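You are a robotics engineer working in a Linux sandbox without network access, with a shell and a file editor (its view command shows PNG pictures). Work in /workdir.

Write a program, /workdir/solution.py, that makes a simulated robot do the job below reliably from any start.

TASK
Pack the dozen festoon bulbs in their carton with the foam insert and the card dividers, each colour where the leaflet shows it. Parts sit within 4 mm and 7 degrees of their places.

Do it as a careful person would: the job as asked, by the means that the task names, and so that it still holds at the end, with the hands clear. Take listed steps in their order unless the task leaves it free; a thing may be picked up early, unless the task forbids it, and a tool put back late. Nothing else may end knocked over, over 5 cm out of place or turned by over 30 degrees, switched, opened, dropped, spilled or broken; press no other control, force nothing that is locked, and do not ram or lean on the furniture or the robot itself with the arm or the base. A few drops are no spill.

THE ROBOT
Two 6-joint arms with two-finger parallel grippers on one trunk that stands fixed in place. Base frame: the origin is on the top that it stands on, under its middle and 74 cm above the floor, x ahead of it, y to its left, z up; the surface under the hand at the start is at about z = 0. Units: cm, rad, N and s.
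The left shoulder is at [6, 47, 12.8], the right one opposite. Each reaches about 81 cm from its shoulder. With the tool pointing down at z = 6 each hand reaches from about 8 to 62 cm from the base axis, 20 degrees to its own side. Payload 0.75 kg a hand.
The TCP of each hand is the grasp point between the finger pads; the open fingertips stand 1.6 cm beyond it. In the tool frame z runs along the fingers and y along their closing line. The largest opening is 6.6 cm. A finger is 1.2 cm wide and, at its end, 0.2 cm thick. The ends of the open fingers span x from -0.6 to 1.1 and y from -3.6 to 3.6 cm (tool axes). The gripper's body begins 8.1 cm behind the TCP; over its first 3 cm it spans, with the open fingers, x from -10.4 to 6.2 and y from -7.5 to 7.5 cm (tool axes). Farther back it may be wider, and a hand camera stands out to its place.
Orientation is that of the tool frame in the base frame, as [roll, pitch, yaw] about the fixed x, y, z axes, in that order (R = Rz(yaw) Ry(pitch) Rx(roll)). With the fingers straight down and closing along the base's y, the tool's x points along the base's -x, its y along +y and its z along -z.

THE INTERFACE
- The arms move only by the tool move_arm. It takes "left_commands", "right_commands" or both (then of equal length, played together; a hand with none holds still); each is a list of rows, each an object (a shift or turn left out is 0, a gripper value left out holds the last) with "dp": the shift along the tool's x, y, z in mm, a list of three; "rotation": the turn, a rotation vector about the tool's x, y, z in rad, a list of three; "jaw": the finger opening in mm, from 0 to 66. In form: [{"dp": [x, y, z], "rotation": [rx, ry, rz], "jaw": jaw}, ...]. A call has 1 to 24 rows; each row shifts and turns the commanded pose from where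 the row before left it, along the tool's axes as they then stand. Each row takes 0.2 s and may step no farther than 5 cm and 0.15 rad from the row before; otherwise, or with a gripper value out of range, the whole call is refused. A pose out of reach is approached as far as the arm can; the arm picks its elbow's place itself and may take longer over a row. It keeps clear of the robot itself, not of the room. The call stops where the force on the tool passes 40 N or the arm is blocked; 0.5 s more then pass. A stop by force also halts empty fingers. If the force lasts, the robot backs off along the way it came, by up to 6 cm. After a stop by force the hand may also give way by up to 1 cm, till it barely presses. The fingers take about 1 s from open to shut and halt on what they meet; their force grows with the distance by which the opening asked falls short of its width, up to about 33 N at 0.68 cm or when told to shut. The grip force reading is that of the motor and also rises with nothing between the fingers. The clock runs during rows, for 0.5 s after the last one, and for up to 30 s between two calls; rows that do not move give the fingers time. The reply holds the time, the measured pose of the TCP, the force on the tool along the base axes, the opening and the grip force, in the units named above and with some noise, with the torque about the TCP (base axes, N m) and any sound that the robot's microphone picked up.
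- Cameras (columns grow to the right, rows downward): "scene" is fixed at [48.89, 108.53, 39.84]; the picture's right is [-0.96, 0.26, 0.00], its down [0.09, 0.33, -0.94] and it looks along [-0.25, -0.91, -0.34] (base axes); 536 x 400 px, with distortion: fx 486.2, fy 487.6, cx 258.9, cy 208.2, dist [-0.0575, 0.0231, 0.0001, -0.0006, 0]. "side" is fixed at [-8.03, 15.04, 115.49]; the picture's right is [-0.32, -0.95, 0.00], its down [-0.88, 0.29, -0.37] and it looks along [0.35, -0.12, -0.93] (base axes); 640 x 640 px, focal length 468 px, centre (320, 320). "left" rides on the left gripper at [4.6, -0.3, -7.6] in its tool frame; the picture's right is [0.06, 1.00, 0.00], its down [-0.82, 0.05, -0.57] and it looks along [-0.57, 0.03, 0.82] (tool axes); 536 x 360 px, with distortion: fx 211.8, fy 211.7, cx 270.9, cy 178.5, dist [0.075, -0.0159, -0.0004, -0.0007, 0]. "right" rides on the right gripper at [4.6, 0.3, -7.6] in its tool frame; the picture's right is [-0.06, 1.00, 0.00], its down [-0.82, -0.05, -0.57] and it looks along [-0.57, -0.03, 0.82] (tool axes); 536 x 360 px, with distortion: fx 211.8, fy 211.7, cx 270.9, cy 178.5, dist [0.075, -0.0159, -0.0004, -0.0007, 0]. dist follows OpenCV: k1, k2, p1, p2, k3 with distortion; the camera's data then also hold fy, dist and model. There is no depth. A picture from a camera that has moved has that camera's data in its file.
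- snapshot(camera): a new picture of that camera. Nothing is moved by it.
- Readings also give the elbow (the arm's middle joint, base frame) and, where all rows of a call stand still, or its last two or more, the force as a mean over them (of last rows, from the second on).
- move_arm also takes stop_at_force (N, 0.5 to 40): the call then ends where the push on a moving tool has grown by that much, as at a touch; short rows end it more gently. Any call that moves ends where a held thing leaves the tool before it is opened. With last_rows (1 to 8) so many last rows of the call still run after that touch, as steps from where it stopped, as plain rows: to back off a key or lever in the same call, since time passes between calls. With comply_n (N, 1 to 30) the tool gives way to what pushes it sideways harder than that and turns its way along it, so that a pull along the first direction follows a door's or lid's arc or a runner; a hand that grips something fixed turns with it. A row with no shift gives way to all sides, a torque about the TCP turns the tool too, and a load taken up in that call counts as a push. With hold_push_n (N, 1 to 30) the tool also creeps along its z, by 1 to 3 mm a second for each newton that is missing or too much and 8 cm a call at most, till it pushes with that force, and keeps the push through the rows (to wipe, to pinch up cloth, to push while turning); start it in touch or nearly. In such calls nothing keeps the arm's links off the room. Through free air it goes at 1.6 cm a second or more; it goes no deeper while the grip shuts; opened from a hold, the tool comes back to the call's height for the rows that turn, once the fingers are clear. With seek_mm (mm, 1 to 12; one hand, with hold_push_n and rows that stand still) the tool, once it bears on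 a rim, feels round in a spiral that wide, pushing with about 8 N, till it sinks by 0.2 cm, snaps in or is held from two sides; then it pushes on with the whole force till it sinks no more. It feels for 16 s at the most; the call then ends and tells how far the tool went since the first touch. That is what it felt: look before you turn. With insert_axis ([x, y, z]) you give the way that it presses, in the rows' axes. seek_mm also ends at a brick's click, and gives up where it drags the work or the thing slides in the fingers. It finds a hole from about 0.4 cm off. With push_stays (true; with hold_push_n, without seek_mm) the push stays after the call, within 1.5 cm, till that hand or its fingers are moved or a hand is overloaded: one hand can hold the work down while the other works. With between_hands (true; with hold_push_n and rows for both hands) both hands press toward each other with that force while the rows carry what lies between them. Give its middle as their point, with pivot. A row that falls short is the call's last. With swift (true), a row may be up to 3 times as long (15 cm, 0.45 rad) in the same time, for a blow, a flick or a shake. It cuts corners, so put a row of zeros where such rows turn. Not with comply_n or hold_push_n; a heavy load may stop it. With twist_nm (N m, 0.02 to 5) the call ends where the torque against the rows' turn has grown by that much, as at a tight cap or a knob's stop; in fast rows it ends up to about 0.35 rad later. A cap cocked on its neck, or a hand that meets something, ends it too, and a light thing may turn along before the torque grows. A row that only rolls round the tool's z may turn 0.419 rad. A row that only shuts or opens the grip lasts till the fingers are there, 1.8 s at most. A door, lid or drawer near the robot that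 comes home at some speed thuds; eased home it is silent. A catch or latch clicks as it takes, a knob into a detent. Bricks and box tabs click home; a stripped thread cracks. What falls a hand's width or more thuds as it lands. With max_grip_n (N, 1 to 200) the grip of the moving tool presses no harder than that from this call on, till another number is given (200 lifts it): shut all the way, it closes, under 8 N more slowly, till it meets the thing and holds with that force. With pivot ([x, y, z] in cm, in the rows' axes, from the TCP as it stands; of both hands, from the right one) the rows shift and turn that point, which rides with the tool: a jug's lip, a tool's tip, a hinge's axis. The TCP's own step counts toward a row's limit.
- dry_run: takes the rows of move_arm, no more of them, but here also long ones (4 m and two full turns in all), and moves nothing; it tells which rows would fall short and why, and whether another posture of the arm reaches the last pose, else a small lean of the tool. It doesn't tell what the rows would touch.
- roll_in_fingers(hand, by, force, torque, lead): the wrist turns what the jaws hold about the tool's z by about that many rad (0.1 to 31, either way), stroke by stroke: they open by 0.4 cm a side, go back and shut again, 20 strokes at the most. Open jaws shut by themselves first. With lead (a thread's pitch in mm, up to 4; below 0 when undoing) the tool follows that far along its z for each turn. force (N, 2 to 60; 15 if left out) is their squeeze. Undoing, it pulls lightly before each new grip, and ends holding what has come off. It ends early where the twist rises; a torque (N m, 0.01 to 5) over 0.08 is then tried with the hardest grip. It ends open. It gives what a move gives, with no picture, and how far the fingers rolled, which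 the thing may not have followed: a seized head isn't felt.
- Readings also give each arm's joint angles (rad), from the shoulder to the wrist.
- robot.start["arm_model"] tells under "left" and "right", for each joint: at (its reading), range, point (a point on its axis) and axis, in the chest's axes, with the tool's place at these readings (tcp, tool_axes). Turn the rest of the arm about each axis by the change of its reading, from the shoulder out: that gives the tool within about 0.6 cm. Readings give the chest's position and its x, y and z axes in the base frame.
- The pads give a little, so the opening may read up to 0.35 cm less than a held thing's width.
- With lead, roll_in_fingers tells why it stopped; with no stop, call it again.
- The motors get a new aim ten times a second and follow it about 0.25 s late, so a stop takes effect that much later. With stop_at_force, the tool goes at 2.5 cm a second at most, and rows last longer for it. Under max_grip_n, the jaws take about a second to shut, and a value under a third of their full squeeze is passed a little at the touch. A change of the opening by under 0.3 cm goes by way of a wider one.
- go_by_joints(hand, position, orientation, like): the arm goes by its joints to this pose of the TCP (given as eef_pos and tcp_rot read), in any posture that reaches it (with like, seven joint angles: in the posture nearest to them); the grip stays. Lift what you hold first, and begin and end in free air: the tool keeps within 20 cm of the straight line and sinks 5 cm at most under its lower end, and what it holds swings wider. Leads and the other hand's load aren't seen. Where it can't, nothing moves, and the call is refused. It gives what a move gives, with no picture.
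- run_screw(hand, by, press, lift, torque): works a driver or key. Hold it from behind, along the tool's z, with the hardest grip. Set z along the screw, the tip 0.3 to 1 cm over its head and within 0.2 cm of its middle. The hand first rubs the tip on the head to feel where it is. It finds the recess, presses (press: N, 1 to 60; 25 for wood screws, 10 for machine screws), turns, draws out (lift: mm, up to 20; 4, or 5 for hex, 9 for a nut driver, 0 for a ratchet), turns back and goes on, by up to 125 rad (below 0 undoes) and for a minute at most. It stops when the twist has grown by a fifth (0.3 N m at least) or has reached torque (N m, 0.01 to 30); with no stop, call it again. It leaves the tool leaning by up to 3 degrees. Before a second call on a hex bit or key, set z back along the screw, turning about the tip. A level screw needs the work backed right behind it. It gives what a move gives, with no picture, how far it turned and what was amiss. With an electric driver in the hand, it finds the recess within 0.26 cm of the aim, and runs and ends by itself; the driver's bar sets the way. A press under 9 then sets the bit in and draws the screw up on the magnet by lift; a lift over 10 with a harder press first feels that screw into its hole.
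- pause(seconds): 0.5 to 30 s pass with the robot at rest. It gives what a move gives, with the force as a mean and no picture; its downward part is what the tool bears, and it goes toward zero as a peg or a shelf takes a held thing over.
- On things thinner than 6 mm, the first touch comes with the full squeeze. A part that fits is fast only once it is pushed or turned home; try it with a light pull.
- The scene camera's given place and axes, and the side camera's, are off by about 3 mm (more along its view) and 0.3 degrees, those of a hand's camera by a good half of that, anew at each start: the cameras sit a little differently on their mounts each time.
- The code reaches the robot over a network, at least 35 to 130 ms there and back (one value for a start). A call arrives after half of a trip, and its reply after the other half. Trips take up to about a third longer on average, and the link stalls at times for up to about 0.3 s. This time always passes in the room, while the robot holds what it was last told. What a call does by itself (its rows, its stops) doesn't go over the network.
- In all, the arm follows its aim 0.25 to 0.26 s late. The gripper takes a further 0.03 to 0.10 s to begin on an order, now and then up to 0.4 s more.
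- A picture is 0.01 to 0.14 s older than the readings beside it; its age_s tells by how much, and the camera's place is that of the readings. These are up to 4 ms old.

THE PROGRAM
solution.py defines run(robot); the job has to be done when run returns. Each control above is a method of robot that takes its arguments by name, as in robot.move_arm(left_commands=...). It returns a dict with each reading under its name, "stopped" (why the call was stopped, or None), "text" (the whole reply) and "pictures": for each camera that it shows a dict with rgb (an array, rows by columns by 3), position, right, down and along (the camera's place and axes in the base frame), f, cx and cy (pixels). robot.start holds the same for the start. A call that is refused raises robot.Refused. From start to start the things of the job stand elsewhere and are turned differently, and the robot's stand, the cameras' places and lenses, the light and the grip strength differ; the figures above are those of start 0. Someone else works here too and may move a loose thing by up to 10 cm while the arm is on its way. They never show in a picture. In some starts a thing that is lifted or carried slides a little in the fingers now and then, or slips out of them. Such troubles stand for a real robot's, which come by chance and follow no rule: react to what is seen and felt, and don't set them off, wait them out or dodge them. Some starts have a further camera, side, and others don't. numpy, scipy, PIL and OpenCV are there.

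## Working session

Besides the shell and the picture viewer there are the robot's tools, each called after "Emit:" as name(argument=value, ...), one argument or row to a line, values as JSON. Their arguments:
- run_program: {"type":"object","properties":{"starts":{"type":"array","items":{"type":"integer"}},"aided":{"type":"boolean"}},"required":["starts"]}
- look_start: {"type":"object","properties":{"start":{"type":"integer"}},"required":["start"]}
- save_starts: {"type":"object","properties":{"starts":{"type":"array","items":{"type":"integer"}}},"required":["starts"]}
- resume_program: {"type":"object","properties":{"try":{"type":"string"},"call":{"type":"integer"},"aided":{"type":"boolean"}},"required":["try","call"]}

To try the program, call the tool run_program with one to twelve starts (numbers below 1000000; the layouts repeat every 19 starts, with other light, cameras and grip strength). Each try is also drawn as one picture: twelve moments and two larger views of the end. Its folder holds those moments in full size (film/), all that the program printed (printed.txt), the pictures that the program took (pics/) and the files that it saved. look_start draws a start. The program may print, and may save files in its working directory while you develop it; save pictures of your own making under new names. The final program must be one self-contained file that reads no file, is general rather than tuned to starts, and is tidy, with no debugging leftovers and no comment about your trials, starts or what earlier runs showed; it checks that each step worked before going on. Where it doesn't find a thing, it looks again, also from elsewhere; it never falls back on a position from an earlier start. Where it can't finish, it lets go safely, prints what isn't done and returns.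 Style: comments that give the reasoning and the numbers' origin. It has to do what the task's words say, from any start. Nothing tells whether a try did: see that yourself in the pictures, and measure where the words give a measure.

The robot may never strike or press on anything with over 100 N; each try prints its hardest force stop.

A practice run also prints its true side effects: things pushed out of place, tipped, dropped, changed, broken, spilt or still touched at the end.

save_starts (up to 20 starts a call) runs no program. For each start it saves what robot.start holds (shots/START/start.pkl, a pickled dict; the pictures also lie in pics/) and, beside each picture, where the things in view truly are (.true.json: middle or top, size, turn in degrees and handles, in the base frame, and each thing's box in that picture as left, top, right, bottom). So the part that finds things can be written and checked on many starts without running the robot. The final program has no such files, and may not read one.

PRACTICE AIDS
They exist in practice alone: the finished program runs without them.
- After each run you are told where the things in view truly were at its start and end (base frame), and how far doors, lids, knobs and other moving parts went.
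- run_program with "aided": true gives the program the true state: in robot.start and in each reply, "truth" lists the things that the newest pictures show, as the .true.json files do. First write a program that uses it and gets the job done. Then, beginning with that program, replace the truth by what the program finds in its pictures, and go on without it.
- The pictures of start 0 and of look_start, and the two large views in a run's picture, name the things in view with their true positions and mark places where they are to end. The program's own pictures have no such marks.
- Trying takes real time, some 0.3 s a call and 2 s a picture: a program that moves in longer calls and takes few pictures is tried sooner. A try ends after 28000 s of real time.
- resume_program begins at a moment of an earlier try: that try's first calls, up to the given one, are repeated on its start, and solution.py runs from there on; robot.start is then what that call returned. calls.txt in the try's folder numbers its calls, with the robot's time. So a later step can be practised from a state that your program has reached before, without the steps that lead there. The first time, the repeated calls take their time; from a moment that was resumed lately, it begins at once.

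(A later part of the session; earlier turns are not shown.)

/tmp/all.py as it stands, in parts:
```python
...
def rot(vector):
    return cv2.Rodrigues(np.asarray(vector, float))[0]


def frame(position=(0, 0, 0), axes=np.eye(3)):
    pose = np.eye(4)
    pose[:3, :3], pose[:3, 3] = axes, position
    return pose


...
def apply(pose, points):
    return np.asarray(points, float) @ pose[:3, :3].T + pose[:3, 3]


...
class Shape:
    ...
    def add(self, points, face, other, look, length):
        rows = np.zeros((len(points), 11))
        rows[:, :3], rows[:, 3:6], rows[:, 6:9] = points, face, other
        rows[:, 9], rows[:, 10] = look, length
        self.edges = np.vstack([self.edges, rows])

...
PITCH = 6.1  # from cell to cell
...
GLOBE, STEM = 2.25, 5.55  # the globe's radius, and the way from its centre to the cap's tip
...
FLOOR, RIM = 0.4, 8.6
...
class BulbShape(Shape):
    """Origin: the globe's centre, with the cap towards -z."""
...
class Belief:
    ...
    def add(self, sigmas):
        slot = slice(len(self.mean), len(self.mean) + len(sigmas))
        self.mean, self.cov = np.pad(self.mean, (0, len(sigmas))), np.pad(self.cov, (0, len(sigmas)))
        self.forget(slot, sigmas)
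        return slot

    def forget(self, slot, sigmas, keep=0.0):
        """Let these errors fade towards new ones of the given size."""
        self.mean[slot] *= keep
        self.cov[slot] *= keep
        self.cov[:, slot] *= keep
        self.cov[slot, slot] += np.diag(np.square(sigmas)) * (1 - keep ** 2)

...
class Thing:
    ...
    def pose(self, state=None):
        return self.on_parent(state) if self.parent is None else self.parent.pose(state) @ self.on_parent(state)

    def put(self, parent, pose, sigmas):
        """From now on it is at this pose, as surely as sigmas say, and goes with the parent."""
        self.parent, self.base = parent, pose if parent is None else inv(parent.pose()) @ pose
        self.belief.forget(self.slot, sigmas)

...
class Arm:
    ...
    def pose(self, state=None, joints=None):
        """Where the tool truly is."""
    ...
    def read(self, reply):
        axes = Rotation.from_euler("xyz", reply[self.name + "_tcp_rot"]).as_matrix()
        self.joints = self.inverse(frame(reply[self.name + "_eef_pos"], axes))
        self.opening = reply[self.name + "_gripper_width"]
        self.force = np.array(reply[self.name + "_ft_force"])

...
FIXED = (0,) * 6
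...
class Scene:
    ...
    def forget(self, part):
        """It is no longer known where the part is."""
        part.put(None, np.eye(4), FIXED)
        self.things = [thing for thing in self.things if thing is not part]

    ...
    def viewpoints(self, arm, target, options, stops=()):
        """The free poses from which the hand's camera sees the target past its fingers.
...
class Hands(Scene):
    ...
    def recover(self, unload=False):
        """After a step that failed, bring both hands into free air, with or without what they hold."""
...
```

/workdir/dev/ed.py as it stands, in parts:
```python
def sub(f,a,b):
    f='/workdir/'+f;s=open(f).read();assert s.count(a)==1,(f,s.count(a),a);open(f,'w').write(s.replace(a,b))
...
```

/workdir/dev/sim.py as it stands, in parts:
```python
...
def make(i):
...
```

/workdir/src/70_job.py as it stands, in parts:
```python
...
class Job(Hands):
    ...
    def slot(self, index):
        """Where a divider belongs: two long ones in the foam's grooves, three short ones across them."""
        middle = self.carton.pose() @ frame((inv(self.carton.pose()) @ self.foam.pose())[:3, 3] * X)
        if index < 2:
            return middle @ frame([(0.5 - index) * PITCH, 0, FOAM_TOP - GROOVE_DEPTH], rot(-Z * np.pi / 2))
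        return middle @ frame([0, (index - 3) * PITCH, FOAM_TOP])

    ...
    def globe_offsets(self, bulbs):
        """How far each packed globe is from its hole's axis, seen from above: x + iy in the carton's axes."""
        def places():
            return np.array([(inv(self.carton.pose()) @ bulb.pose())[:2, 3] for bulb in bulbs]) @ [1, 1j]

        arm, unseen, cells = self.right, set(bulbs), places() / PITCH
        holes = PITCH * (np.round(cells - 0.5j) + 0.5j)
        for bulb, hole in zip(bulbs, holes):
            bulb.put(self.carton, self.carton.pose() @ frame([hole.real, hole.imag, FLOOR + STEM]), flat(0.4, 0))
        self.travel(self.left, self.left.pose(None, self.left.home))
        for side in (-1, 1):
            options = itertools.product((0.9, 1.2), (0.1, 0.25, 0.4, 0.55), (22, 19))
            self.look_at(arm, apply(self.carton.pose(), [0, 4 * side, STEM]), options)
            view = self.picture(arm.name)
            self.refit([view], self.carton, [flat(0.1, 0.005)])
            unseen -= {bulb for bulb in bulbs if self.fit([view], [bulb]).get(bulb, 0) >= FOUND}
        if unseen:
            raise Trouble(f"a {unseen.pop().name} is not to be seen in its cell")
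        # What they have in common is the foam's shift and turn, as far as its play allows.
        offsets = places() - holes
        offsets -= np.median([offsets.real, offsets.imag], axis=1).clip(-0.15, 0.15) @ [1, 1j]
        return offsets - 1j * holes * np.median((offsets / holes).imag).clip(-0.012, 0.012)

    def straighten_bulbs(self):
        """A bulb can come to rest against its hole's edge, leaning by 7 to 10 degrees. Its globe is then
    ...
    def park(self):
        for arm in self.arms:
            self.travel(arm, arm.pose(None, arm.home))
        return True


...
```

```bash
cd /workdir; cat src/40_arm.py; cat dev/sim.py; cat dev/t47.py
```

```text
# ---------------------------------------------------------------------------
# What is believed about where everything is
# ---------------------------------------------------------------------------


class Trouble(Exception):
    """A step did not work."""


class OutOfReach(Trouble):
    """The arm did not go all the way."""


class Belief:
    """One Gaussian over the errors of all things, cameras and arms, so that every picture
    also calibrates the arm that took it."""

    def __init__(self):
        self.mean, self.cov = np.zeros(0), np.zeros((0, 0))

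    def add(self, sigmas):
        slot = slice(len(self.mean), len(self.mean) + len(sigmas))
        self.mean, self.cov = np.pad(self.mean, (0, len(sigmas))), np.pad(self.cov, (0, len(sigmas)))
        self.forget(slot, sigmas)
        return slot

    def forget(self, slot, sigmas, keep=0.0):
        """Let these errors fade towards new ones of the given size."""
        self.mean[slot] *= keep
        self.cov[slot] *= keep
        self.cov[:, slot] *= keep
        self.cov[slot, slot] += np.diag(np.square(sigmas)) * (1 - keep ** 2)

    def doubt(self, slot, sigmas):
        self.cov[slot, slot] += np.diag(np.square(sigmas))

    def learn(self, miss_at, sigma):
        """Take in that miss_at(state) is zero, give or take sigma."""
        miss = miss_at(self.mean)
        slopes = np.array([miss_at(self.mean + step) - miss for step in 1e-5 * np.eye(len(self.mean))]).T / 1e-5
        gain = self.cov @ slopes.T @ inv(slopes @ self.cov @ slopes.T + np.eye(len(miss)) * sigma ** 2)
        self.mean, self.cov = self.mean - gain @ miss, self.cov - gain @ slopes @ self.cov


class Thing:
    """Something whose pose hangs on that of a parent (a thing, an arm, or None for the room)."""

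    def __init__(self, belief, name, shape=None, parent=None, base=np.eye(4), sigmas=(0,) * 6):
        self.belief, self.name, self.shape, self.parent, self.base = belief, name, shape, parent, base
        self.slot, self.known = belief.add(sigmas), (None, None)
        self.met = 0  # how many of its edge points the last fit met

    def on_parent(self, state=None):
        errors = (self.belief.mean if state is None else state)[self.slot]
        if errors.tobytes() != self.known[0]:
            self.known = errors.tobytes(), small_move(errors)
        return self.base @ self.known[1]

    def pose(self, state=None):
        return self.on_parent(state) if self.parent is None else self.parent.pose(state) @ self.on_parent(state)

    def put(self, parent, pose, sigmas):
        """From now on it is at this pose, as surely as sigmas say, and goes with the parent."""
        self.parent, self.base = parent, pose if parent is None else inv(parent.pose()) @ pose
        self.belief.forget(self.slot, sigmas)

    def hang_on(self, parent):
        """It stays where it is, but goes with this parent from now on."""
        self.parent, self.base = parent, inv(parent.pose()) @ self.parent.pose() @ self.base


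# ---------------------------------------------------------------------------
# An arm
# ---------------------------------------------------------------------------


STILL = {"dp": [0, 0, 0]}


def tool_axes(heading, lean=0.0):
    """Fingers down and leant towards the heading, which is also where the hand's camera looks."""
    return rot(Z * heading) @ rot(Y * (np.pi - lean))


def rows_through(poses):
    steps = [six_of(inv(a) @ b) for a, b in zip(poses, poses[1:])]
    return [{"dp": (10 * step[:3]).tolist(), "rotation": step[3:].tolist()} for step in steps]


class Arm:
    # How far each joint stays behind its aim for gravity and for friction, from moves in both directions.
    SAG = np.array([0, -0.0065, -0.005, 0, 0, 0])
    FRICTION = np.array([0.0015, 0.012, 0.007, 0.002, 0.003, 0.003])
    # How closely a joint that is moved comes to where it should.
    SCATTER = np.array([0.0012, 0.003, 0.003, 0.002, 0.0025, 0.003])
    # What the calibration leaves unexplained; it changes over about a radian of joint travel.
    REST = np.array([0.06, 0.06, 0.06, 0.0025, 0.0025, 0.0025])
    # Balls that fill the upper arm. Its wide end comes close to a wall, so that has 1.2 cm to spare.
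    UPPER = np.array([[0, 0, 14, 2.8], [0, 0, 18, 2.8], [0, 0, 22, 2.8], [4, -3, 30, 4.7], [4, 3, 30, 4.7]])

    def __init__(self, robot, name, belief):
        self.robot, self.name, self.belief = robot, name, belief
        model = robot.start["arm_model"][name]
        points = np.array(model["point"]) + robot.start["chest position"]
        self.shoulder = points[1]
        self.upper, self.fore = norm(points[3] - points[1]), norm(points[5] - points[3])
        self.hand = norm(np.array(model["tcp"]) - model["point"][5])
        self.crook = np.arctan2(6, 30)  # the upper arm is 30 cm long, with the elbow 6 cm to its side
        self.limits = np.delete(model["range"], 2, axis=0)
        # Errors of the readings: the foot's pose, the joints' zeros, their sag under gravity, the rest.
        self.slot = belief.add(np.r_[[1.0] * 3, [0.01] * 3, 0.015, 0.025, 0.025, [0.06] * 3, [0.008] * 4])
        self.rest = belief.add(self.REST)
        self.known = (None, None)
        self.held = self.gripped_at = self.other = None
        self.read(robot.start)
        self.friction = self.FRICTION
        self.aim = self.joints + self.lag(self.joints, np.zeros(6))  # the joints of the commanded pose
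        self.home = self.inverse(frame(self.shoulder * [1, 0.85, 0] + [30, 0, 23], tool_axes(0)))
        self.mount = inv(self.forward(self.joints)[0]) @ View(robot.start["pictures"][name]).told
        self.camera = Thing(belief, name, None, self, self.mount, [0.13, 0.13, 0.22] + [0.003] * 3)
        self.fingers = Thing(belief, "fingers", FingerShape(self), self)
        # The fingertips lie only some millimetres from where they are read, however the joints err.
        for azimuth, reach in ((0, 30), (0.5, 45), (1, 30)):
            heading = -np.sign(self.shoulder[1]) * azimuth
            read = frame(self.shoulder + rot(Z * heading) @ X * reach, tool_axes(heading))
            joints = self.inverse(read)
            belief.learn(lambda state: self.pose(state, joints)[:3, 3] - read[:3, 3], 0.9)

    # Kinematics. The six joints count in the same sense for both arms.

    def forward(self, joints):
        """The tool's pose as it is read, with the elbow, the wrist and the wrist's first two axes."""
        swing = rot(Z * joints[0])
        elbow = self.shoulder + swing @ rot(Y * (joints[1] + self.crook)) @ Z * self.upper
        fore = swing @ rot(Y * (joints[1] + joints[2])) @ rot(Z * joints[3])
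        wrist = elbow + fore[:, 2] * self.fore
        axes = fore @ rot(Y * joints[4]) @ rot(Z * joints[5])
        return frame(wrist + axes[:, 2] * self.hand, axes), elbow, wrist, fore

    def inverse(self, read):
        """The joints for a pose as it is read; out of reach they are those of the stretched arm."""
        wrist = read[:3, 3] - read[:3, 2] * self.hand - self.shoulder
        span = np.clip(norm(wrist), 1, self.upper + self.fore - 1e-6)
        azimuth = np.arctan2(wrist[1], wrist[0])
        slope = angle_between(wrist, Z) - np.arccos((self.upper ** 2 + span ** 2 - self.fore ** 2) / (2 * self.upper * span))
        bend = np.arccos((span ** 2 - self.upper ** 2 - self.fore ** 2) / (2 * self.upper * self.fore))
        rest = (rot(Z * azimuth) @ rot(Y * (slope + bend))).T @ read[:3, :3]
        return np.array([azimuth, slope - self.crook, bend + self.crook, np.arctan2(rest[1, 2], rest[0, 2]),
                         np.arccos(np.clip(rest[2, 2], -1, 1)), np.arctan2(rest[2, 1], -rest[2, 0])])

    def pose(self, state=None, joints=None):
        """Where the tool truly is."""
        state = self.belief.mean if state is None else state
        joints = self.joints if joints is None else joints
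        errors, rest = state[self.slot], state[self.rest]
        key = errors.tobytes() + rest.tobytes() + joints.tobytes()
        if key != self.known[0]:
            read, elbow, wrist, fore = self.forward(joints)
            outward, pull = rot(Z * joints[0])[:, 0], np.array([-read[1, 2], read[0, 2], 0])
            load = [(wrist - self.shoulder) @ outward / 40, (wrist - elbow) @ outward / 30,
                    pull @ fore[:, 2], pull @ fore[:, 1]]
            bent = joints + errors[6:12]
            bent[1:5] += errors[12:] * load
            self.known = key, small_move(errors[:6]) @ self.forward(bent)[0] @ small_move(rest)
        return self.known[1]

    def solve(self, pose):
        """The joints that truly bring the tool to this pose."""
        joints = self.inverse(pose)
        for _ in range(3):
            joints = self.inverse(pose @ inv(self.pose(None, joints)) @ self.forward(joints)[0])
        return joints

    def allows(self, joints, margin=1.0):
        """Inside the limits, and far enough from a straight elbow or wrist to be steered finely.
        Plans keep the whole margin, so that corrections can use part of it."""
        room = np.r_[joints - self.limits[:, 0], self.limits[:, 1] - joints, 1.7 - abs(joints[3])].min()
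        return bool(min(room / 0.12, (joints[2] - self.crook) / 0.36, joints[4] / 0.3) > margin)

    def outward(self, point):
        """The way from the shoulder's upright axis to a point."""
        return (point - self.shoulder) * [1, 1, 0]

    def berth(self, pose):
        """How far the hand, with the space between its fingers, stays from that axis."""
        balls = np.r_[hand_balls(OPEN), hand_balls(0)]
        return (norm(self.outward(apply(pose, balls[:, :3])), axis=1) - balls[:, 3]).min()

    def leant(self, pose):
        """The pose, leant about the TCP towards the shoulder as far as it takes to be in reach,
        and moved out of a cone round the arm's own base."""
        out = self.outward(pose[:3, 3])
        place = pose[:3, 3] + unit(out) * max(min(7 + pose[2, 3] / 2, 16) - norm(out), 0)
        poses = (frame(place, rot(unit(np.cross(out, Z)) * lean) @ pose[:3, :3]) for lean in np.arange(0, 0.8, 0.03))
        return next((pose for pose in poses if self.allows(self.solve(pose), 0.8)), frame(place, pose[:3, :3]))

    def accepts(self, poses):
        """Whether the controller, which keeps the hand up to 4 cm off the robot, lets it go through these poses."""
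        first = self.solve(poses[0])
        above = np.r_[first[0], self.home[1:5], first[5]]
        path = [*np.linspace(self.aim, above, 9), *np.linspace(above, first, 9)[1:], *map(self.solve, poses[1:])]
        rows = rows_through([self.forward(joints)[0] for joints in path])
        return "fall short" not in self.robot.dry_run(**{self.name + "_commands": rows})["text"]

    def balls(self, joints, opening=None):
        """Centres and radii of balls that fill the upper arm (the first five), forearm and hand."""
        _, elbow, wrist, _ = self.forward(joints)
        upper = apply(frame(self.shoulder, rot(Z * joints[0]) @ rot(Y * joints[1])), self.UPPER[:, :3])
        hand = hand_balls(round(self.opening if opening is None else opening, 1))
        return np.c_[np.r_[upper, np.linspace(elbow, wrist, 8), apply(self.pose(None, joints), hand[:, :3])],
                     np.r_[self.UPPER[:, 3], [2.8] * 8, hand[:, 3]]]

    def load(self, joints):
        """The same for the part that it holds."""
        if not self.held:
            return np.zeros((0, 4))
        skin = self.held.shape.skin()
        return np.c_[apply(self.pose(None, joints) @ self.held.on_parent(), skin[:, :3]), skin[:, 3]]

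    # Moving

    def read(self, reply):
        axes = Rotation.from_euler("xyz", reply[self.name + "_tcp_rot"]).as_matrix()
        self.joints = self.inverse(frame(reply[self.name + "_eef_pos"], axes))
        self.opening = reply[self.name + "_gripper_width"]
        self.force = np.array(reply[self.name + "_ft_force"])

    def send(self, rows, **options):
        for first in range(0, len(rows), 24):
            before = self.joints
            reply = self.robot.move_arm(**{self.name + "_commands": rows[first:first + 24]}, **options)
            self.read(reply)
            self.other.read(reply)
            self.belief.forget(self.rest, self.REST, np.exp(-norm(self.joints - before)))
            if reply["stopped"]:
                self.aim = self.joints
                raise Trouble(f"the {self.name} arm was stopped: {reply['stopped']}")
            if "out of reach" in reply["text"]:  # the rest of the rows is dropped
                self.aim = self.joints + self.lag(self.joints, np.sign(self.joints - before))
                raise OutOfReach(f"the {self.name} arm came too close to the robot")

    def lag(self, joints, way):
        """How far the joints stay behind their aims as they turn one way (1) or the other (-1).
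        A joint that is to stand (0) is aimed halfway, where friction holds it best."""
        stretch = max(norm((self.forward(joints)[2] - self.shoulder)[:2]) - 20, 0)
        lags = self.SAG + way * self.friction
        lags[1] += (0.00032 * way[1] - 0.00054) * stretch  # the shoulder's grow with its load
        return lags

    def follow(self, path, free=True):
        """Go through these joint positions, each aimed beyond by what friction holds back."""
        rows, before, way = [], self.joints, np.zeros(6)
        for joints in path:
            turning = abs(joints - before) > 0.4 * self.SCATTER
            way = np.where(turning, np.sign(joints - before), way)
            before = np.where(turning, joints, before)
            aim = joints + self.lag(joints, way)
            step = six_of(inv(self.forward(self.aim)[0]) @ self.forward(aim)[0])
            count = int(max(norm(step[:3]) / 4.8, norm(step[3:]) / 0.145)) + 1  # a row's limits
            rows += rows_through([small_move(step * share) for share in np.linspace(0, 1, count + 1)])
            self.aim = aim
        self.send(rows + [STILL] * (len(rows) > 2))
        # Rows only tell changes, so the commanded pose is not known exactly. In free air, where friction
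        # alone reads under 25 N, a miss corrects it; at the shoulder and the elbow also the friction.
        if free and norm(self.force) < 25:
            correction = 0.42 * (path[-1] - self.joints)
            rubbing = correction * way * [0, 0.35, 0.12, 0, 0, 0]
            self.friction = np.clip(self.friction + rubbing, 0, 2 * self.FRICTION)
            self.aim = self.aim - correction + way * rubbing

    def paced(self, joints_at, pace):
        """Samples of a way, joints_at(0 to 1), that start and end gently and step at most `pace` cm
        and 0.1 rad, which leaves room for the friction's share under a row's limit."""
        count = 1
        while True:
            share = np.arange(count + 1) / count
            path = [joints_at(t) for t in share - 0.1 * np.sin(2 * np.pi * share)]
            poses = [self.forward(joints)[0] for joints in path]
            steps = np.array([six_of(inv(a) @ b) for a, b in zip(poses, poses[1:])])
            over = max(norm(steps[:, :3], axis=1).max() / pace, norm(steps[:, 3:], axis=1).max() / 0.1)
            if over <= 1:
                return path[1:]
            count = int(count * over) + 1

    def swing(self, joints):
        """Go there by the joints."""
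        start = self.joints
        self.follow(self.paced(lambda t: start + t * (joints - start), 2.5 if self.held else 3.3))

    def slide(self, pose, pace=1.5, free=True):
        """Go there in a straight line."""
        start = self.pose()
        change = six_of(inv(start) @ pose)
        if not self.allows(self.solve(pose), 0.3):
            raise OutOfReach(f"the {self.name} arm does not reach far enough")
        self.follow(self.paced(lambda t: self.solve(start @ small_move(t * change)), pace), free)

    def miss(self, pose, points):
        """How far these points of the tool's frame are from where they would be at the pose."""
        return apply(pose, points) - apply(self.pose(), points)

    def nudge(self, pose, points):
        """Make up a small miss of these points with those joints that do more good than harm."""
        def misses(joints):
            now = self.pose(None, joints)
            shifts = (apply(pose, points) - apply(now, points)) * [1, 1, 0.4] / np.sqrt(len(points))
            return np.r_[shifts.ravel(), 4 * six_of(inv(now) @ pose)[3:]]

        miss = misses(self.joints)
        slopes = np.array([miss - misses(self.joints + step) for step in 1e-4 * np.eye(6)]).T / 1e-4
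        plans = []
        for used in list(itertools.product((0, 1), repeat=6))[1:]:
            change = np.linalg.lstsq(slopes * used, miss, rcond=None)[0]
            plans.append((norm(miss - slopes @ change) ** 2 + norm(slopes * used * self.SCATTER) ** 2, change))
        self.follow([self.joints + min(plans, key=lambda plan: plan[0])[1]])

    def steer(self, pose, points, tolerance, tries=6):
        """Go there, and correct until the points are within the tolerance (2.5 times that in height)."""
        for _ in range(tries):
            miss = self.miss(pose, points)
            if norm(miss * [1, 1, 0.4], axis=1).max() < tolerance:
                break
            if norm(miss, axis=1).max() > 1.2 or norm(six_of(inv(pose) @ self.pose())[3:]) > 0.05:
                self.slide(pose)
            else:
                self.nudge(pose, points)

    def grips(self, part):
        # The pads give: a card reads 0.2, the foam 3.4 and a globe 4.3.
        return 0.8 * part.shape.thickness - 0.16 < self.opening < part.shape.thickness + 0.6

    def jaws(self, opening, force=200):
        self.send([{"jaw": 10 * opening}, STILL, STILL], max_grip_n=force)
        if opening and abs(self.opening - opening) > 0.1:  # the gripper is sometimes late
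            self.send([STILL] * 3)
# kinematic dry run: no pictures after the start, perfect moves; tests planning only
import lib1
from lib1 import *
class Dry(Fake):
    def __init__(s,i):
        s.start=start(i);s.r={k:v for k,v in s.start.items()};s.n=0;s.rows=0
        s.T={h:frame(s.r[h+'_eef_pos'],Rotation.from_euler('xyz',s.r[h+'_tcp_rot']).as_matrix()) for h in('left','right')}
    def snapshot(s,camera): return s.start
    def dry_run(s,**k):
        (h,rows),=k.items();h=h.split('_')[0];T=s.T[h];P=[];s.dry=getattr(s,'dry',0)+1
        for row in rows: T=T@frame(np.array(row['dp'])/10,rot(row['rotation']));P.append(T)
        return {'text':'ok' if min(map(getattr(s.J,h).berth,P[-5:]))>10.9 else 'fall short'}
    def move_arm(s,**k):
        s.n+=1
        for h in s.T:
            for row in k.get(h+'_commands',[]):
                dp,ro=np.array(row.get('dp',[0,0,0]))/10,row.get('rotation',[0,0,0]);assert norm(dp)<5 and norm(ro)<.15
                s.T[h]=s.T[h]@frame(dp,rot(ro));s.rows+=1
                if 'jaw' in row: s.r[h+'_gripper_width']=row['jaw']/10 or s.width
            s.r[h+'_eef_pos']=s.T[h][:3,3];s.r[h+'_tcp_rot']=Rotation.from_matrix(s.T[h][:3,:3]).as_euler('xyz')
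        return s.r
LY5,LY13=0,1.57
Arm.lag=lambda *a:0
def make(i):
    R=Dry(i);R.r['text']='';R.J=J=Job(R);V=[J.picture(n,R.start) for n in J.fixed+['left','right']]
    J.spot_bench(V);J.spot_foam(V[:-2])
    for v in V: J.fit([v],J.landmarks())
    J.spot_leaflet(V)
    J.find_foam=lambda:0;J.fit=lambda views,things:{t:1 for t in things};J.picture=lambda n,t=None:V[-1];J.spot_bulbs=lambda v:None
    J.read_chart=lambda v:[0,1,2,3,2,3,0,1,1,0,3,2]
    for c,p,ax in pickle.load(open('bulbs.pkl','rb'))[i%19]:
        if p[2]<3: ax=rot(Z*{5:LY5,13:LY13}[i%19])@rot(Y*LYING);p=p+1.65*ax[:,2]
        b=J.add(COLOURS[c]+' bulb',BulbShape(c),J.bench,frame(p-origin(i)-[0,3,0],ax));b.seen_from=30
    tk=J.take
    def take(arm,part,*a,**k): R.width={'f':3.44,'l':.19,'s':.19}.get(part.name[0],4.4);return tk(arm,part,*a,**k)
    J.take=take
    return R,J
if __name__=='__main__':
  for i in map(int,sys.argv[1:]):
    R,J=make(i);t=time.time();J.survey=lambda w:0;import traceback;lib1.print=lambda *a:print(i,*a,[f.name for f in traceback.extract_tb(sys.exc_info()[2])]);sb=J.set_down;J.likeliest_axis=lambda *a:(Z,0)
    J.set_down=lambda arm:(sb(arm),print(i,'stand',arm.name,J.site.pose()[:3,3].round()))
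    for what,*st in itertools.islice(J.steps(J.read_chart(0)),int(__import__("os").environ.get("N",99))):
        if not J.persist(*st,tries=3): print(i,'FAILED',what)
    print(i,'done',R.n,R.rows,getattr(R,'dry',0),'%.0f s'%(time.time()-t),flush=True)
import pickle,glob,numpy as np,re
for d in sorted(glob.glob('/workdir/runs/0[12][039]_start*')):
    if d.split('/')[-1][:3] not in ('019','020','023'): continue
    r=pickle.load(open(d+'/rec.pkl','rb'));L=open(d+'/log.txt').read();S={};F=None
    modes={int(m[1]):m[2] for m in re.finditer(r'^(\d+) > (\w+)',L,re.M)}
    for n,(k,a,x) in enumerate(r,1):
        for t in x.get('truth',[]):
            if 'foam' in t['name']: F=t
        for t in x.get('truth',[]):
            if F is None: break
            o=np.array(t['centre'])-F['centre']
            if 'bulb' in t['name'] and abs(o[0])<9 and abs(o[1])<12 and t['centre'][2]<4.5:
                c=(round(o[0]/6.1),round(o[1]/6.1+.5)-.5);S.setdefault(c,[]).append((n,t['tilt']))
    for c,v in S.items():
        b=[n for n,t in v if t>4]
        if b: print(d[-11:],c,'first seen',v[0][0],'leans',b[0],modes[max(m for m in modes if m<b[0])],b[-1],'max',max(t for n,t in v),'last seen',v[-1])
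```

```bash
cd /workdir; cat src/50_scene.py; sed -n 1,60p src/30_parts.py
```

```text
# ---------------------------------------------------------------------------
# Finding and following things
# ---------------------------------------------------------------------------


FIXED = (0,) * 6
FOUND = 0.42  # a model in the right place meets half of its edges or more, one in a wrong place a third


def flat(shift, turn):
    """Doubts about a thing that lies on the table."""
    return [shift, shift, 0.02, 0.001, 0.001, turn]


def brown_cover(view):
    """A function of the camera's pose in the bench's frame: how much more brown than anything else
    the carton and the racked dividers would cover in the picture."""
    solid = Shape()
    solid.box(-CARTON_OUT + 2 * Z, CARTON_OUT + RIM * Z)
    for size, y in zip(CARDS, RACK_Y):
        solid.box([-size[0], y - size[1], 2], size + [0, y, RACK_FLOOR])
    pixels = np.mgrid[4:view.free.shape[1]:7, 4:view.free.shape[0]:7].reshape(2, -1).T
    pixels = pixels[view.shows(pixels)]
    ends, brown = 300 * view.rays(pixels), cardness(sample(view.rgb, pixels)) - 0.5
    return lambda camera: brown[solid.hides(camera[:3, 3], apply(camera, ends))].sum()


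class Scene:
    def __init__(self, robot):
        self.robot, self.belief, self.things = robot, Belief(), []
        self.left, self.right = self.arms = [Arm(robot, name, self.belief) for name in ("left", "right")]
        self.left.other, self.right.other = self.right, self.left
        self.cameras = {name: Thing(self.belief, name, None, None, View(picture).told, [0.3, 0.3, 0.6] + [0.006] * 3)
                        for name, picture in robot.start["pictures"].items() if name in ("scene", "side")}
        self.casts = {name: colour_cast(picture["rgb"]) for name, picture in robot.start["pictures"].items()}
        self.fixed = sorted(self.cameras, reverse=True)
        self.cameras.update(left=self.left.camera, right=self.right.camera)
        self.feet = self.add("robot", robot_base_shape([arm.shoulder for arm in self.arms]))
        self.bench = self.add("bench", furniture_shape())
        self.carton = self.add("carton", carton_shape(), self.bench)
        self.tray = self.add("tray", tray_shape(), self.bench, np.eye(4), flat(0.2, 0.008))
        self.rack = Thing(self.belief, "rack", None, self.bench, np.eye(4), flat(0.2, 0.008))
        self.cards = [self.add("long divider" if size is LONG else "short divider", card_shape(size),
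                               self.rack, frame([0, y, RACK_FLOOR]), [0.1, 0.04, 0.02, 0.03, 0.001, 0.004])
                      for size, y in zip(CARDS, RACK_Y)]
        self.leaflet = self.add("leaflet", leaflet_shape(), self.bench, frame([30, 0, 0]))
        self.foam = Thing(self.belief, "foam insert", foam_shape())

    def add(self, *description):
        self.things.append(Thing(self.belief, *description))
        return self.things[-1]

    def picture(self, name, taken=None):
        view = View((taken or self.robot.snapshot(camera=name))["pictures"][name], self.casts[name])
        view.camera = self.cameras[name]
        if view.camera.parent:
            view.camera.parent.fingers.shape.blot_out(view, inv(view.camera.pose()) @ view.camera.parent.pose())
        return view

    def fit(self, views, things):
        """Correct the belief by these things' edges. Gives, for each thing that is in view, the
        share of its edges that was met. One that does not count as FOUND is left out of the fit."""
        everything = self.things + [arm.fingers for arm in self.arms]
        things, shares = list(things), {}

        def shape_in(view, thing):
            if thing.parent is view.camera.parent and thing not in self.things or thing in things:
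                # The own fingers tell how the camera sits on its hand.
                return thing.shape.seen_from((inv(thing.pose()) @ view.camera.pose())[:3, 3])
            return thing.shape.as_cover()

        def poses_at(state):
            cameras = inv([view.camera.pose(state) for view in views])
            return cameras[:, None] @ np.array([thing.pose(state) for thing in everything])

        for view in views:  # lens and light shift the edges a little, and differently in each picture
            self.belief.doubt(view.camera.slot, [0.005] * 3 + [0.0003] * 3)
        while things:
            sights = [(view, [shape_in(view, thing) for thing in everything]) for view in views]
            mean, cov, tally = align(sights, poses_at, self.belief.mean, self.belief.cov)
            tally = {thing: tally[:, everything.index(thing)].sum(0) for thing in things}
            for thing, (thing.met, count) in tally.items():
                if count >= 8:
                    shares[thing] = thing.met / count
            things = [thing for thing, (met, count) in tally.items() if met >= FOUND * count]
            if len(things) == len(tally):
                self.belief.mean, self.belief.cov = mean, cov
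                break
        return shares

    def best_of(self, trials):
        """Run each trial from the same belief, and keep the outcome of the one that scores best.
        A later one has to be clearly better; none is run after a score of 0.8."""
        before, best = (self.belief.mean, self.belief.cov), (-1,)
        for trial in trials:
            self.belief.mean, self.belief.cov = (array.copy() for array in before)
            score = trial()
            if score > best[0] + 0.07:
                best = score, self.belief.mean, self.belief.cov
            if score > 0.8:
                break
        score, self.belief.mean, self.belief.cov = best
        return score

    def landmarks(self, *more):
        return [thing for thing in dict.fromkeys([self.carton, self.tray, self.foam, *self.cards, *more])
                if thing in self.things]

    def refit(self, views, part, doubts, about=np.eye(4)):
        """Fit a part that may have moved by any of the doubts, in the axes `about` of its own frame.
        Gives the share of its edges that was met."""
        moves = np.array([six_of(about @ small_move(step) @ inv(about)) for step in 1e-4 * np.eye(6)]).T / 1e-4
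        shares = []

        def trial(sigmas):
            self.belief.cov[part.slot, part.slot] += (moves * sigmas) @ (moves * sigmas).T
            shares.append(self.fit(views, self.landmarks(part)))
            return shares[-1].get(part, 0)

        before = self.belief.mean.copy(), self.belief.cov.copy()
        share = self.best_of(functools.partial(trial, sigmas) for sigmas in doubts)
        if len(views) > 1 and part is not self.carton and shares[0].get(self.carton, 1) < 0.55:
            # The carton is loose in its nest: a finger can push it, or lift it onto the nest's rim.
            self.belief.mean, self.belief.cov = before
            self.refit(views, self.carton, [FIXED, flat(0.4, 0.02), [0.5, 0.5, 0.6, 0.05, 0.05, 0.03]])
            share = self.best_of(functools.partial(trial, sigmas) for sigmas in doubts)
        return share

    def spot_bench(self, views):
        """Put the carton and the racked dividers where their outline covers the most brown."""
        covers = [(brown_cover(view), view.camera.pose()) for view in views]

        def cover(place):
            return sum(cover_from(inv(frame(place)) @ camera) for cover_from, camera in covers)

        best = max(itertools.product(range(18, 52, 3), range(-24, 25, 3), [0]), key=cover)
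        best = max(best + np.mgrid[-2:3, -2:3, :1].reshape(3, -1).T, key=cover)
        self.bench.put(None, frame(best), [1.5, 1.5, 0, 0, 0, 0.05])

    def spot_hand(self, view):
        """A hand can be turned by 10 degrees from how it is read, which is farther than edges are
        followed. So it is first turned until that outline covers the most brown in its picture."""
        arm, cover_from = view.camera.parent, brown_cover(view)
        back, best = inv(self.bench.pose()), arm.pose()
        for step in (0.08, 0.03, 0.015):
            poses = [best @ frame(axes=rot(step * turn)) for turn in np.mgrid[-2:3, -2:3, -2:3].reshape(3, -1).T]
            best = max(poses, key=lambda pose: cover_from(back @ pose @ arm.mount))
        self.belief.learn(lambda state: six_of(inv(best) @ arm.pose(state))[3:], 0.025)

    def spot_foam(self, views):
        """Put the foam where its top's edges match best in these pictures, laid flat on its plane."""
        cell = 0.25
        ground = np.mgrid[5:75:cell, 5:85:cell, FOAM[2]:FOAM[2] + 1][..., 0].transpose(1, 2, 0)
        slopes = 0
        for view in views:
            points = apply(inv(view.camera.pose()), ground)
            pixels = view.project(points)
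            light = cv2.GaussianBlur(np.log(sample(view.rgb, pixels).min(2) + 30), (0, 0), 1)
            slope = np.stack(np.gradient(light), -1) * (view.shows(pixels) & (points[..., 2] > 1))[..., None]
            slopes = slopes + np.float32(cv2.GaussianBlur(slope / (norm(slope, axis=2, keepdims=True) + 0.03), (0, 0), 1.2))
        edges = foam_shape().edges
        half, found = int(16 / cell), []
        for yaw in np.arange(60) * np.pi / 60:
            axes = rot(Z * yaw)
            pattern = np.zeros((2 * half + 1, 2 * half + 1, 2), np.float32)
            spots = np.int32(np.round(edges[:, :3] @ axes[:2].T / cell)) + half
            np.add.at(pattern, tuple(spots.T), -edges[:, 6:9] @ axes[:2].T / len(edges))
            match = cv2.matchTemplate(slopes, pattern, cv2.TM_CCORR)
            row, column = np.unravel_index(match.argmax(), match.shape)
            found.append((match.max(), frame(ground[row + half, column + half] * [1, 1, 0], axes)))
        if self.foam not in self.things:
            self.things.append(self.foam)
        self.foam.put(None, max(found, key=lambda pair: pair[0])[1], flat(0.8, 0.05))

    def spot_leaflet(self, views):
        """Put the leaflet where it is brightest inside its rim, compared with outside."""
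        rim = self.leaflet.shape.edges[::10]
        probes = np.array([rim[:, :3] + way * rim[:, 6:9] for way in (-0.8, 0.8, 2)])
        lean = rot(-Y * np.pi / 3)
        poses = self.bench.pose() @ np.array([frame([x, y, 0.5], rot(Z * yaw) @ lean) for x, y, yaw in itertools.product(
            range(12, 25), range(-14, 18), np.linspace(-0.2, 0.2, 9))])
        contrast = 0
        for view in views:
            seen = inv(view.camera.pose()) @ poses
            pixels = view.project(probes @ seen[:, None, :3, :3].swapaxes(2, 3) + seen[:, None, None, :3, 3])
            light = np.log(sample(view.rgb.min(2), pixels) + 20)
            step = np.tanh(4 * (light[:, 0] - light[:, 1:].max(1)))
            contrast = contrast + ((step - 0.2) * view.shows(pixels).all(1)).sum(1)
        self.leaflet.put(self.bench, poses[contrast.argmax()], [0.6] * 3 + [0.025] * 3)
        # The sheet is no precise part, so nothing else is corrected by it.
        kept = self.belief.mean.copy(), self.belief.cov.copy()
        share = self.fit(views, [self.leaflet]).get(self.leaflet, 0)
        found = inv(self.bench.pose()) @ self.leaflet.pose()
        self.belief.mean, self.belief.cov = kept
        self.leaflet.put(self.bench, self.bench.pose() @ found, FIXED)
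        paper = apply(self.leaflet.pose(), np.mgrid[2:28:0.7, -19:19:0.7, 0.1:1].reshape(3, -1).T)
        for view in views:  # its paper is the surest white
            seen = apply(inv(view.camera.pose()), paper[self.sees(view, paper, 0)])
            if share > FOUND and len(seen) > 200:
                cast = self.casts[view.camera.name]
                self.casts[view.camera.name] = colour_cast(cast * sample(view.rgb, view.project(seen)))

    def sees(self, view, points, size, camera=None, spare=()):
        """Which balls of this size round these points the camera sees, from its place or another."""
        camera = view.camera.pose() if camera is None else camera
        seen = apply(inv(camera), points)
        around = seen[:, None] + size * np.array([X, -X, Y, -Y])
        clear = view.shows(view.project(around)).all(1) & (seen[:, 2] > 3)
        for thing in self.things:
            if thing not in spare:
                back = inv(thing.pose())
                clear &= ~thing.shape.hides(apply(back, camera[:3, 3]), apply(back, points))
        return clear

    def colours_at(self, view, points):
        pixels = view.project(apply(inv(view.camera.pose()), points))
        return glassness(sample(view.rgb, pixels)) * view.shows(pixels)[..., None]

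    def read_chart(self, view):
        """The colours in the leaflet's view from above, far row first, or None."""
        dots = np.array([[row, column, 0] for row in (1, 0, -1) for column in (1.5, 0.5, -0.5, -1.5)]) * CHART_PITCH
        shifts = np.mgrid[-2:2.1:0.2, -2:2.1:0.2, :1].reshape(3, -1).T
        spots = CHART + shifts[:, None, None] + dots[:, None] + 0.45 * np.array([X, -X, Y, -Y])
        shown = self.colours_at(view, apply(self.leaflet.pose(), spots)).mean(2)
        shown = shown[shown.max(2).sum(1).argmax()]
        return shown.argmax(1).tolist() if shown.max(1).min() > 0.7 else None

    @property
    def bulbs(self):
        return [thing for thing in self.things if isinstance(thing.shape, BulbShape)]

    def loose_bulbs(self):
        return [bulb for bulb in self.bulbs if bulb.parent is self.bench]

    def in_carton(self, point):
        return (abs(apply(inv(self.carton.pose()), point)) < CARTON_OUT)[:2].all()

    def neck_match(self, view, bulb, ups):
        """For each direction of the bulb's axis: the area (cm2) of its neck that would then show beside
        the globe where the picture has its colour, less the area where it has not."""
        eye, centre = view.camera.pose()[:3, 3], bulb.pose()[:3, 3]
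        points = centre + np.mgrid[-4:4.1:0.2, -4:4.1:0.2, :1].reshape(3, -1).T @ turn_onto(Z, centre - eye).T
        clear = self.sees(view, points, 0, spare=[bulb, self.bench])
        for other in self.bulbs:  # one that stands behind it must not pass for its neck
            if other is not bulb and other.shape.colour == bulb.shape.colour:
                back = inv(other.pose())
                clear &= ~other.shape.hides(apply(back, eye), apply(back, eye + 9 * (points - eye)))
        rays = unit(points - eye)
        balls = centre - eye - np.reshape([1.6, 2.2], (2, 1, 1)) * ups
        neck = ((balls * balls).sum(2, keepdims=True) - (balls @ rays.T) ** 2 < 1.42 ** 2).any(0)
        neck &= clear & (norm(np.cross(centre - eye, rays), axis=1) > GLOBE)
        return 0.2 ** 2 * neck @ (2 * self.colours_at(view, points)[:, bulb.shape.colour] - 1)

    def likeliest_axis(self, views, bulb, tilts=np.arange(0.15, 2, 0.15)):
        """The bulb's axis as these pictures show it, and by how much that suits them better than
        the believed one. Glints and shadows alone make up to 1.3 cm2."""
        ups = np.array([bulb.pose()[:3, 2]] + [rot(Z * yaw) @ rot(Y * tilt) @ Z for tilt in tilts for yaw in np.arange(72) * np.pi / 36])
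        match = sum(self.neck_match(view, bulb, ups) for view in views)
        gains, ups = match[1:] - match[0], ups[1:]
        alike = (gains > gains.max() - 0.3) & (ups @ ups[gains.argmax()] > 0.9)
        return unit(ups[alike].mean(0)), gains.max()

    def spot_bulbs(self, view):
        """Bring the list of loose bulbs up to date with a picture from a hand."""
        camera, bench, spotted = view.camera.pose(), self.bench.pose(), {}
        for bulb in self.loose_bulbs():
            probes = bulb.pose()[:3, 3] + np.r_[np.eye(3), -np.eye(3)]
            if (self.sees(view, probes, 0.5, spare=[bulb]).all()
                    and self.colours_at(view, probes)[:, bulb.shape.colour].mean() < 0.25):
                self.forget(bulb)
        for colour, ray, angle in find_globes(view):
            way = GLOBE / np.sin(angle)
            centre, ray = apply(camera, ray * way), camera[:3, :3] @ ray
            if way > 42 or not 0.5 < centre[2] < (11.5 if self.in_carton(centre) else 8) or apply(inv(bench), centre)[1] > 45:
                continue
            # The way to a globe is far less sure than its direction, above all if it is half hidden.
            offs = {bulb: bulb.pose()[:3, 3] - centre for bulb in self.bulbs if bulb.shape.colour == colour}
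            near = [bulb for bulb, off in offs.items()
                    if norm(off) < 4.4 or bulb.parent is not self.bench and norm(np.cross(off, ray)) < 2.5]
            bulb = min(near, key=lambda bulb: norm(offs[bulb]), default=None)
            if bulb is None:
                bulb = self.add(COLOURS[colour] + " bulb", BulbShape(colour), self.bench)
            elif bulb.parent is not self.bench or way > max(bulb.seen_from, 22) and norm(np.cross(offs[bulb], ray)) < 1:
                continue
            height = GLOBE if centre[2] < (GLOBE + STEM) / 2 else STEM + 0.1
            height = np.clip(height, centre[2] - way ** 2 / 800, centre[2] + way ** 2 / 800)
            bulb.seen_from = way
            spotted.setdefault(bulb, bulb.pose()[:3, :3])
            bulb.put(self.bench, frame(centre + ray * (height - centre[2]) / ray[2]), FIXED)
        for bulb, axes in spotted.items():
            centre = bulb.pose()[:3, 3]
            on_table = centre[2] < (GLOBE + STEM) / 2
            up, gain = self.likeliest_axis([view], bulb, *[[LYING]] * int(on_table))
            tilted = on_table or gain > 2 and bulb.seen_from < 25  # it may also lie on the tray, or lean in a cell
            # It keeps its turn about its own axis, so that a grip that is planned on it stays valid.
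            bulb.put(self.bench, frame(centre, turn_onto(axes[:, 2], up if tilted else Z) @ axes), FIXED)

    def forget(self, part):
        """It is no longer known where the part is."""
        part.put(None, np.eye(4), FIXED)
        self.things = [thing for thing in self.things if thing is not part]


# ---------------------------------------------------------------------------
# The parts, measured from calibrated pictures
# ---------------------------------------------------------------------------

PITCH = 6.1  # from cell to cell
FOAM = np.array([12.1, 9.05, 2.5])  # half length, half width, height
HOLE_RADIUS, GROOVE_DEPTH = 1.43, 1.0
LONG, SHORT = np.array([12.1, 0.15, 5.4]), np.array([9.05, 0.15, 4.4])  # as FOAM
CARDS = [LONG, LONG, SHORT, SHORT, SHORT]
GLOBE, STEM = 2.25, 5.55  # the globe's radius, and the way from its centre to the cap's tip
LYING = np.radians(79)  # the tilt of a bulb that rests on its globe and its cap

# The bench's frame: origin on the table under the carton's middle, x away from the robot.
CARTON_OUT, CARTON_IN = np.array([9.58, 12.63, 0]), np.array([9.24, 12.29, 0])
FLOOR, RIM = 0.4, 8.6
RACK_Y, RACK_FLOOR = 18.0 + 3.6 * np.arange(5), 0.8
TRAY_HOLES = [np.array([x, y, 0.4]) for x in (-8.7, -1.9, 4.9, 11.7) for y in (-22.8, -30.0, -37.2)]
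TRAY_TOP = 2.85
WALL_AHEAD, WALL_RIGHT = 38.5, -61.5
LEAFLET = np.array([29.7, 21.0, 0])  # height and half width of an A3 sheet; it leans back by 30 degrees
CHART, CHART_PITCH = np.array([4.45, -13.4, 0]), 2.17  # the dots of its panel "from above"

# The hand, in the tool's frame.
PAD_X, TIP_Z = 0.27, 1.6  # the middle of a finger's end
OPEN = 6.6


def carton_shape():
    shape = Shape()
    shape.rectangle(-CARTON_OUT, CARTON_OUT, RIM, CARD)
    shape.rectangle(-CARTON_IN, CARTON_IN, RIM, CARD, hole=True)
    for a, b in itertools.product((-1, 1), repeat=2):
        corner = CARTON_OUT * [a, b, 0]
        shape.line(corner + 2.5 * Z, corner + RIM * Z, a * X, b * Y, CARD)  # a nest hides its foot
    for wall in (X, Y):
        inner = CARTON_IN * wall - CARTON_OUT * (1 - wall)
        shape.box(inner, CARTON_OUT + RIM * Z)
        shape.box(-CARTON_OUT, RIM * Z - inner)
    return shape


def tray_shape():
    shape = Shape()
    for hole in TRAY_HOLES:
        shape.hole(np.r_[hole[:2], TRAY_TOP], 1.37)
    shape.box([-12.1, -40.8, 0], [15.1, -19.2, TRAY_TOP])
    return shape


def furniture_shape():
    """Table, walls and the dividers' rack."""
    shape = Shape()
    shape.box([-50, -100, -9], [99, 150, 0])
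    shape.box([WALL_AHEAD, -100, 0], [99, 150, 200])
    shape.box([-50, -100, 0], [99, WALL_RIGHT, 55])
    shape.box([-7.5, 16.5, 0], [7.5, 34, 2.6])
    return shape
```

```bash
cd /workdir/dev; cat > t48.py <<'E'
from sim import *
for i in range(19):
    R,J=make(i)
    for b in J.bulbs: J.forget(b)
    J.foam.put(J.carton,J.carton.pose()@frame(FLOOR*Z,rot(Z*np.pi/2)),FIXED)
    for k,c in enumerate(J.cards): c.put(J.carton,J.slot(k),FIXED)
    B=[J.add('red bulb',BulbShape(0),J.carton,frame([r*PITCH,c*PITCH,FLOOR+STEM])) for r in(1,0,-1) for c in(1.5,.5,-.5,-1.5)]
    arm=J.right;out=[]
    for side in(-1,1):
        O=list(itertools.product((0.9, 1.2), (0.1, 0.25, 0.4, 0.55), (22, 19)))
        out.append(next((o for o in O if list(J.viewpoints(arm,apply(J.carton.pose(),[0,4*side,STEM]),[o]))),None))
    res=''
    R.width=0.0
    for k in range(12):
        J.globe_offsets=lambda bs:(Job.globe_offsets(J,bs),np.eye(12)[k]*-.6)[1]
        try: J.straighten_bulbs();res+='.'
        except Trouble as e: res+=f'[{k} {e}]'
        J.recover()
    print(i,J.carton.pose()[:2,3].round(),out,res,flush=True)
E
OMP_NUM_THREADS=1 timeout 560 python3 t48.py
```

```text
0 [31.  3.] [(0.9, 0.4, 22), None] ............
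1 [36.  3.] [(0.9, 0.1, 22), (0.9, 0.55, 22)] ............
2 [36.  3.] [(0.9, 0.1, 22), (0.9, 0.4, 22)] ............
3 [36. -2.] [(0.9, 0.4, 22), None] ............
4 [36. -2.] [(0.9, 0.1, 19), (1.2, 0.55, 22)] ............
5 [36. -2.] [(0.9, 0.1, 22), None] ............
6 [36.  3.] [(0.9, 0.1, 22), (0.9, 0.25, 22)] ............
7 [36. -2.] [(0.9, 0.1, 22), (1.2, 0.55, 22)] ............
8 [36. -7.] [(0.9, 0.25, 22), (1.2, 0.55, 22)] ............
9 [36. -2.] [(0.9, 0.25, 22), None] ............
10 [36. -2.] [(0.9, 0.1, 22), (0.9, 0.55, 22)] ............
11 [31.  3.] [(0.9, 0.55, 22), None] ............
12 [36.  3.] [(0.9, 0.1, 19), None] ............
13 [36. -2.] [(0.9, 0.1, 22), (0.9, 0.55, 22)] ............
14 [36. -2.] [(0.9, 0.1, 22), (0.9, 0.55, 22)] ............
15 [36. -7.] [(0.9, 0.1, 22), (0.9, 0.55, 22)] ............
16 [36. -2.] [(0.9, 0.25, 22), None] ............
17 [36. -2.] [(0.9, 0.4, 22), None] ............
18 [36. -2.] [(0.9, 0.4, 22), None] ............
```

```bash
cd /workdir/dev; cat > t49.py <<'E'
from sim import *
for i in range(19):
    R,J=make(i)
    for b in J.bulbs: J.forget(b)
    J.foam.put(J.carton,J.carton.pose()@frame(FLOOR*Z,rot(Z*np.pi/2)),FIXED)
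    for k,c in enumerate(J.cards): c.put(J.carton,J.slot(k),FIXED)
    J.park();out=[]
    for arm in J.arms:
      s=np.sign(arm.shoulder[1])
      for side in (s,-s):
        O=[(-s*h,l,w) for l in (0.1,.2,.3, 0.4, 0.55) for w in (22,19) for h in (0.9, 1.2,1.5)]
        o=next((o for o in O if list(J.viewpoints(arm,apply(J.carton.pose(),[0,5*side,STEM]),[o]))),None)
        out.append(o and '%.1f %.2f %d'%o)
    print(i,J.carton.pose()[:2,3].round(),out,flush=True)
E
OMP_NUM_THREADS=1 timeout 560 python3 t49.py
```

```text
0 [31.  3.] ['-0.9 0.10 22', '-0.9 0.10 22', '0.9 0.10 22', '0.9 0.30 22']
1 [36.  3.] ['-0.9 0.10 22', '-0.9 0.20 22', '0.9 0.10 22', '0.9 0.30 22']
2 [36.  3.] ['-0.9 0.10 22', '-0.9 0.20 22', '0.9 0.10 22', '0.9 0.30 22']
3 [36. -2.] ['-0.9 0.10 22', '-0.9 0.30 22', '0.9 0.10 22', '0.9 0.20 22']
4 [36. -2.] ['-0.9 0.10 22', '-0.9 0.30 22', '0.9 0.10 22', '0.9 0.20 22']
5 [36. -2.] ['-0.9 0.10 22', '-0.9 0.30 22', '0.9 0.10 22', '0.9 0.20 22']
6 [36.  3.] ['-0.9 0.10 22', '-0.9 0.10 19', '0.9 0.10 22', '0.9 0.30 22']
7 [36. -2.] ['-0.9 0.10 22', '-0.9 0.30 22', '0.9 0.10 22', '0.9 0.20 22']
8 [36. -7.] ['-0.9 0.10 19', '-0.9 0.40 22', '0.9 0.10 22', '0.9 0.10 22']
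9 [36. -2.] ['-0.9 0.10 22', '-0.9 0.30 22', '0.9 0.10 22', '0.9 0.20 22']
10 [36. -2.] ['-0.9 0.10 22', '-0.9 0.30 22', '0.9 0.10 22', '0.9 0.20 22']
11 [31.  3.] ['-0.9 0.10 22', '-0.9 0.10 22', '0.9 0.10 22', '1.2 0.20 22']
12 [36.  3.] ['-0.9 0.10 22', '-0.9 0.10 19', '0.9 0.10 22', '0.9 0.30 22']
13 [36. -2.] ['-0.9 0.10 22', '-0.9 0.30 22', '0.9 0.10 22', '0.9 0.20 22']
14 [36. -2.] ['-0.9 0.10 22', '-0.9 0.30 22', '0.9 0.10 22', '0.9 0.20 22']
15 [36. -7.] ['-0.9 0.20 22', '-0.9 0.40 22', '0.9 0.10 22', '0.9 0.10 22']
16 [36. -2.] ['-0.9 0.10 22', '-0.9 0.30 22', '0.9 0.10 22', '0.9 0.20 22']
17 [36. -2.] ['-0.9 0.10 22', '-0.9 0.30 22', '0.9 0.10 22', '0.9 0.20 22']
18 [36. -2.] ['-0.9 0.10 22', '-0.9 0.30 22', '0.9 0.10 22', '0.9 0.20 22']
```

```bash
cd /workdir; python3 - <<'E'
exec(open('dev/ed.py').read())
sub('70_job',"options = itertools.product((0.9, 1.2), (0.1, 0.25, 0.4, 0.55), (22, 19))","options = [(heading, lean, 22) for lean in (0.1, 0.2, 0.3, 0.4, 0.55) for heading in (0.9, 1.2)]")
E
cat dev/ed.py; grep -n "lean, 22" src/70_job.py; python3 dev/t47.py; tail -5 runs/023_start91/calls.txt | cut -c1-150; ls runs/023_start91/st87*.z
```

```text
def sub(f,a,b):
    f='/workdir/'+f;s=open(f).read();assert s.count(a)==1,(f,s.count(a),a);open(f,'w').write(s.replace(a,b))
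def between(f,a,b,new):
    f='/workdir/'+f;s=open(f).read();i=s.index(a);j=s.index(b,i) if b else len(s);open(f,'w').write(s[:i]+new+s[j:])
019_start28 (1, 0.5) first seen 407 leans 512 travel 513 max 10 last seen (513, 10)
019_start33 (1, 0.5) first seen 413 leans 525 travel 525 max 10 last seen (525, 10)
019_start34 (1, 0.5) first seen 453 leans 453 let_go 493 max 8 last seen (801, 0)
019_start40 (1, 1.5) first seen 320 leans 965 travel 967 max 10 last seen (967, 10)
019_start40 (1, 0.5) first seen 359 leans 965 travel 967 max 10 last seen (967, 10)
019_start40 (1, -0.5) first seen 393 leans 965 travel 967 max 9 last seen (967, 9)
019_start40 (1, -1.5) first seen 429 leans 429 let_go 967 max 10 last seen (967, 10)
019_start40 (0, 1.5) first seen 472 leans 965 travel 967 max 11 last seen (967, 11)
019_start40 (0, 0.5) first seen 509 leans 965 travel 967 max 10 last seen (967, 10)
019_start40 (0, -0.5) first seen 553 leans 965 travel 967 max 10 last seen (967, 10)
019_start40 (0, -1.5) first seen 591 leans 965 travel 967 max 10 last seen (967, 10)
019_start40 (-1, 0.5) first seen 886 leans 965 travel 967 max 10 last seen (967, 10)
019_start43 (-1, 0.5) first seen 736 leans 736 let_go 846 max 9 last seen (846, 9)
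023_start93 (-1, 0.5) first seen 724 leans 724 let_go 816 max 7 last seen (828, 0)
871 1450.8 s snapshot
872 1450.9 s snapshot
873 1460.9 s move_arm
874 1466.5 s move_arm
875 1470.0 s move_arm
runs/023_start91/st872.zTraceback (most recent call last):
  File "<stdin>", line 2, in <module>
  File "<string>", line 2, in sub
FileNotFoundError: [Errno 2] No such file or directory: '/workdir/70_job'
```

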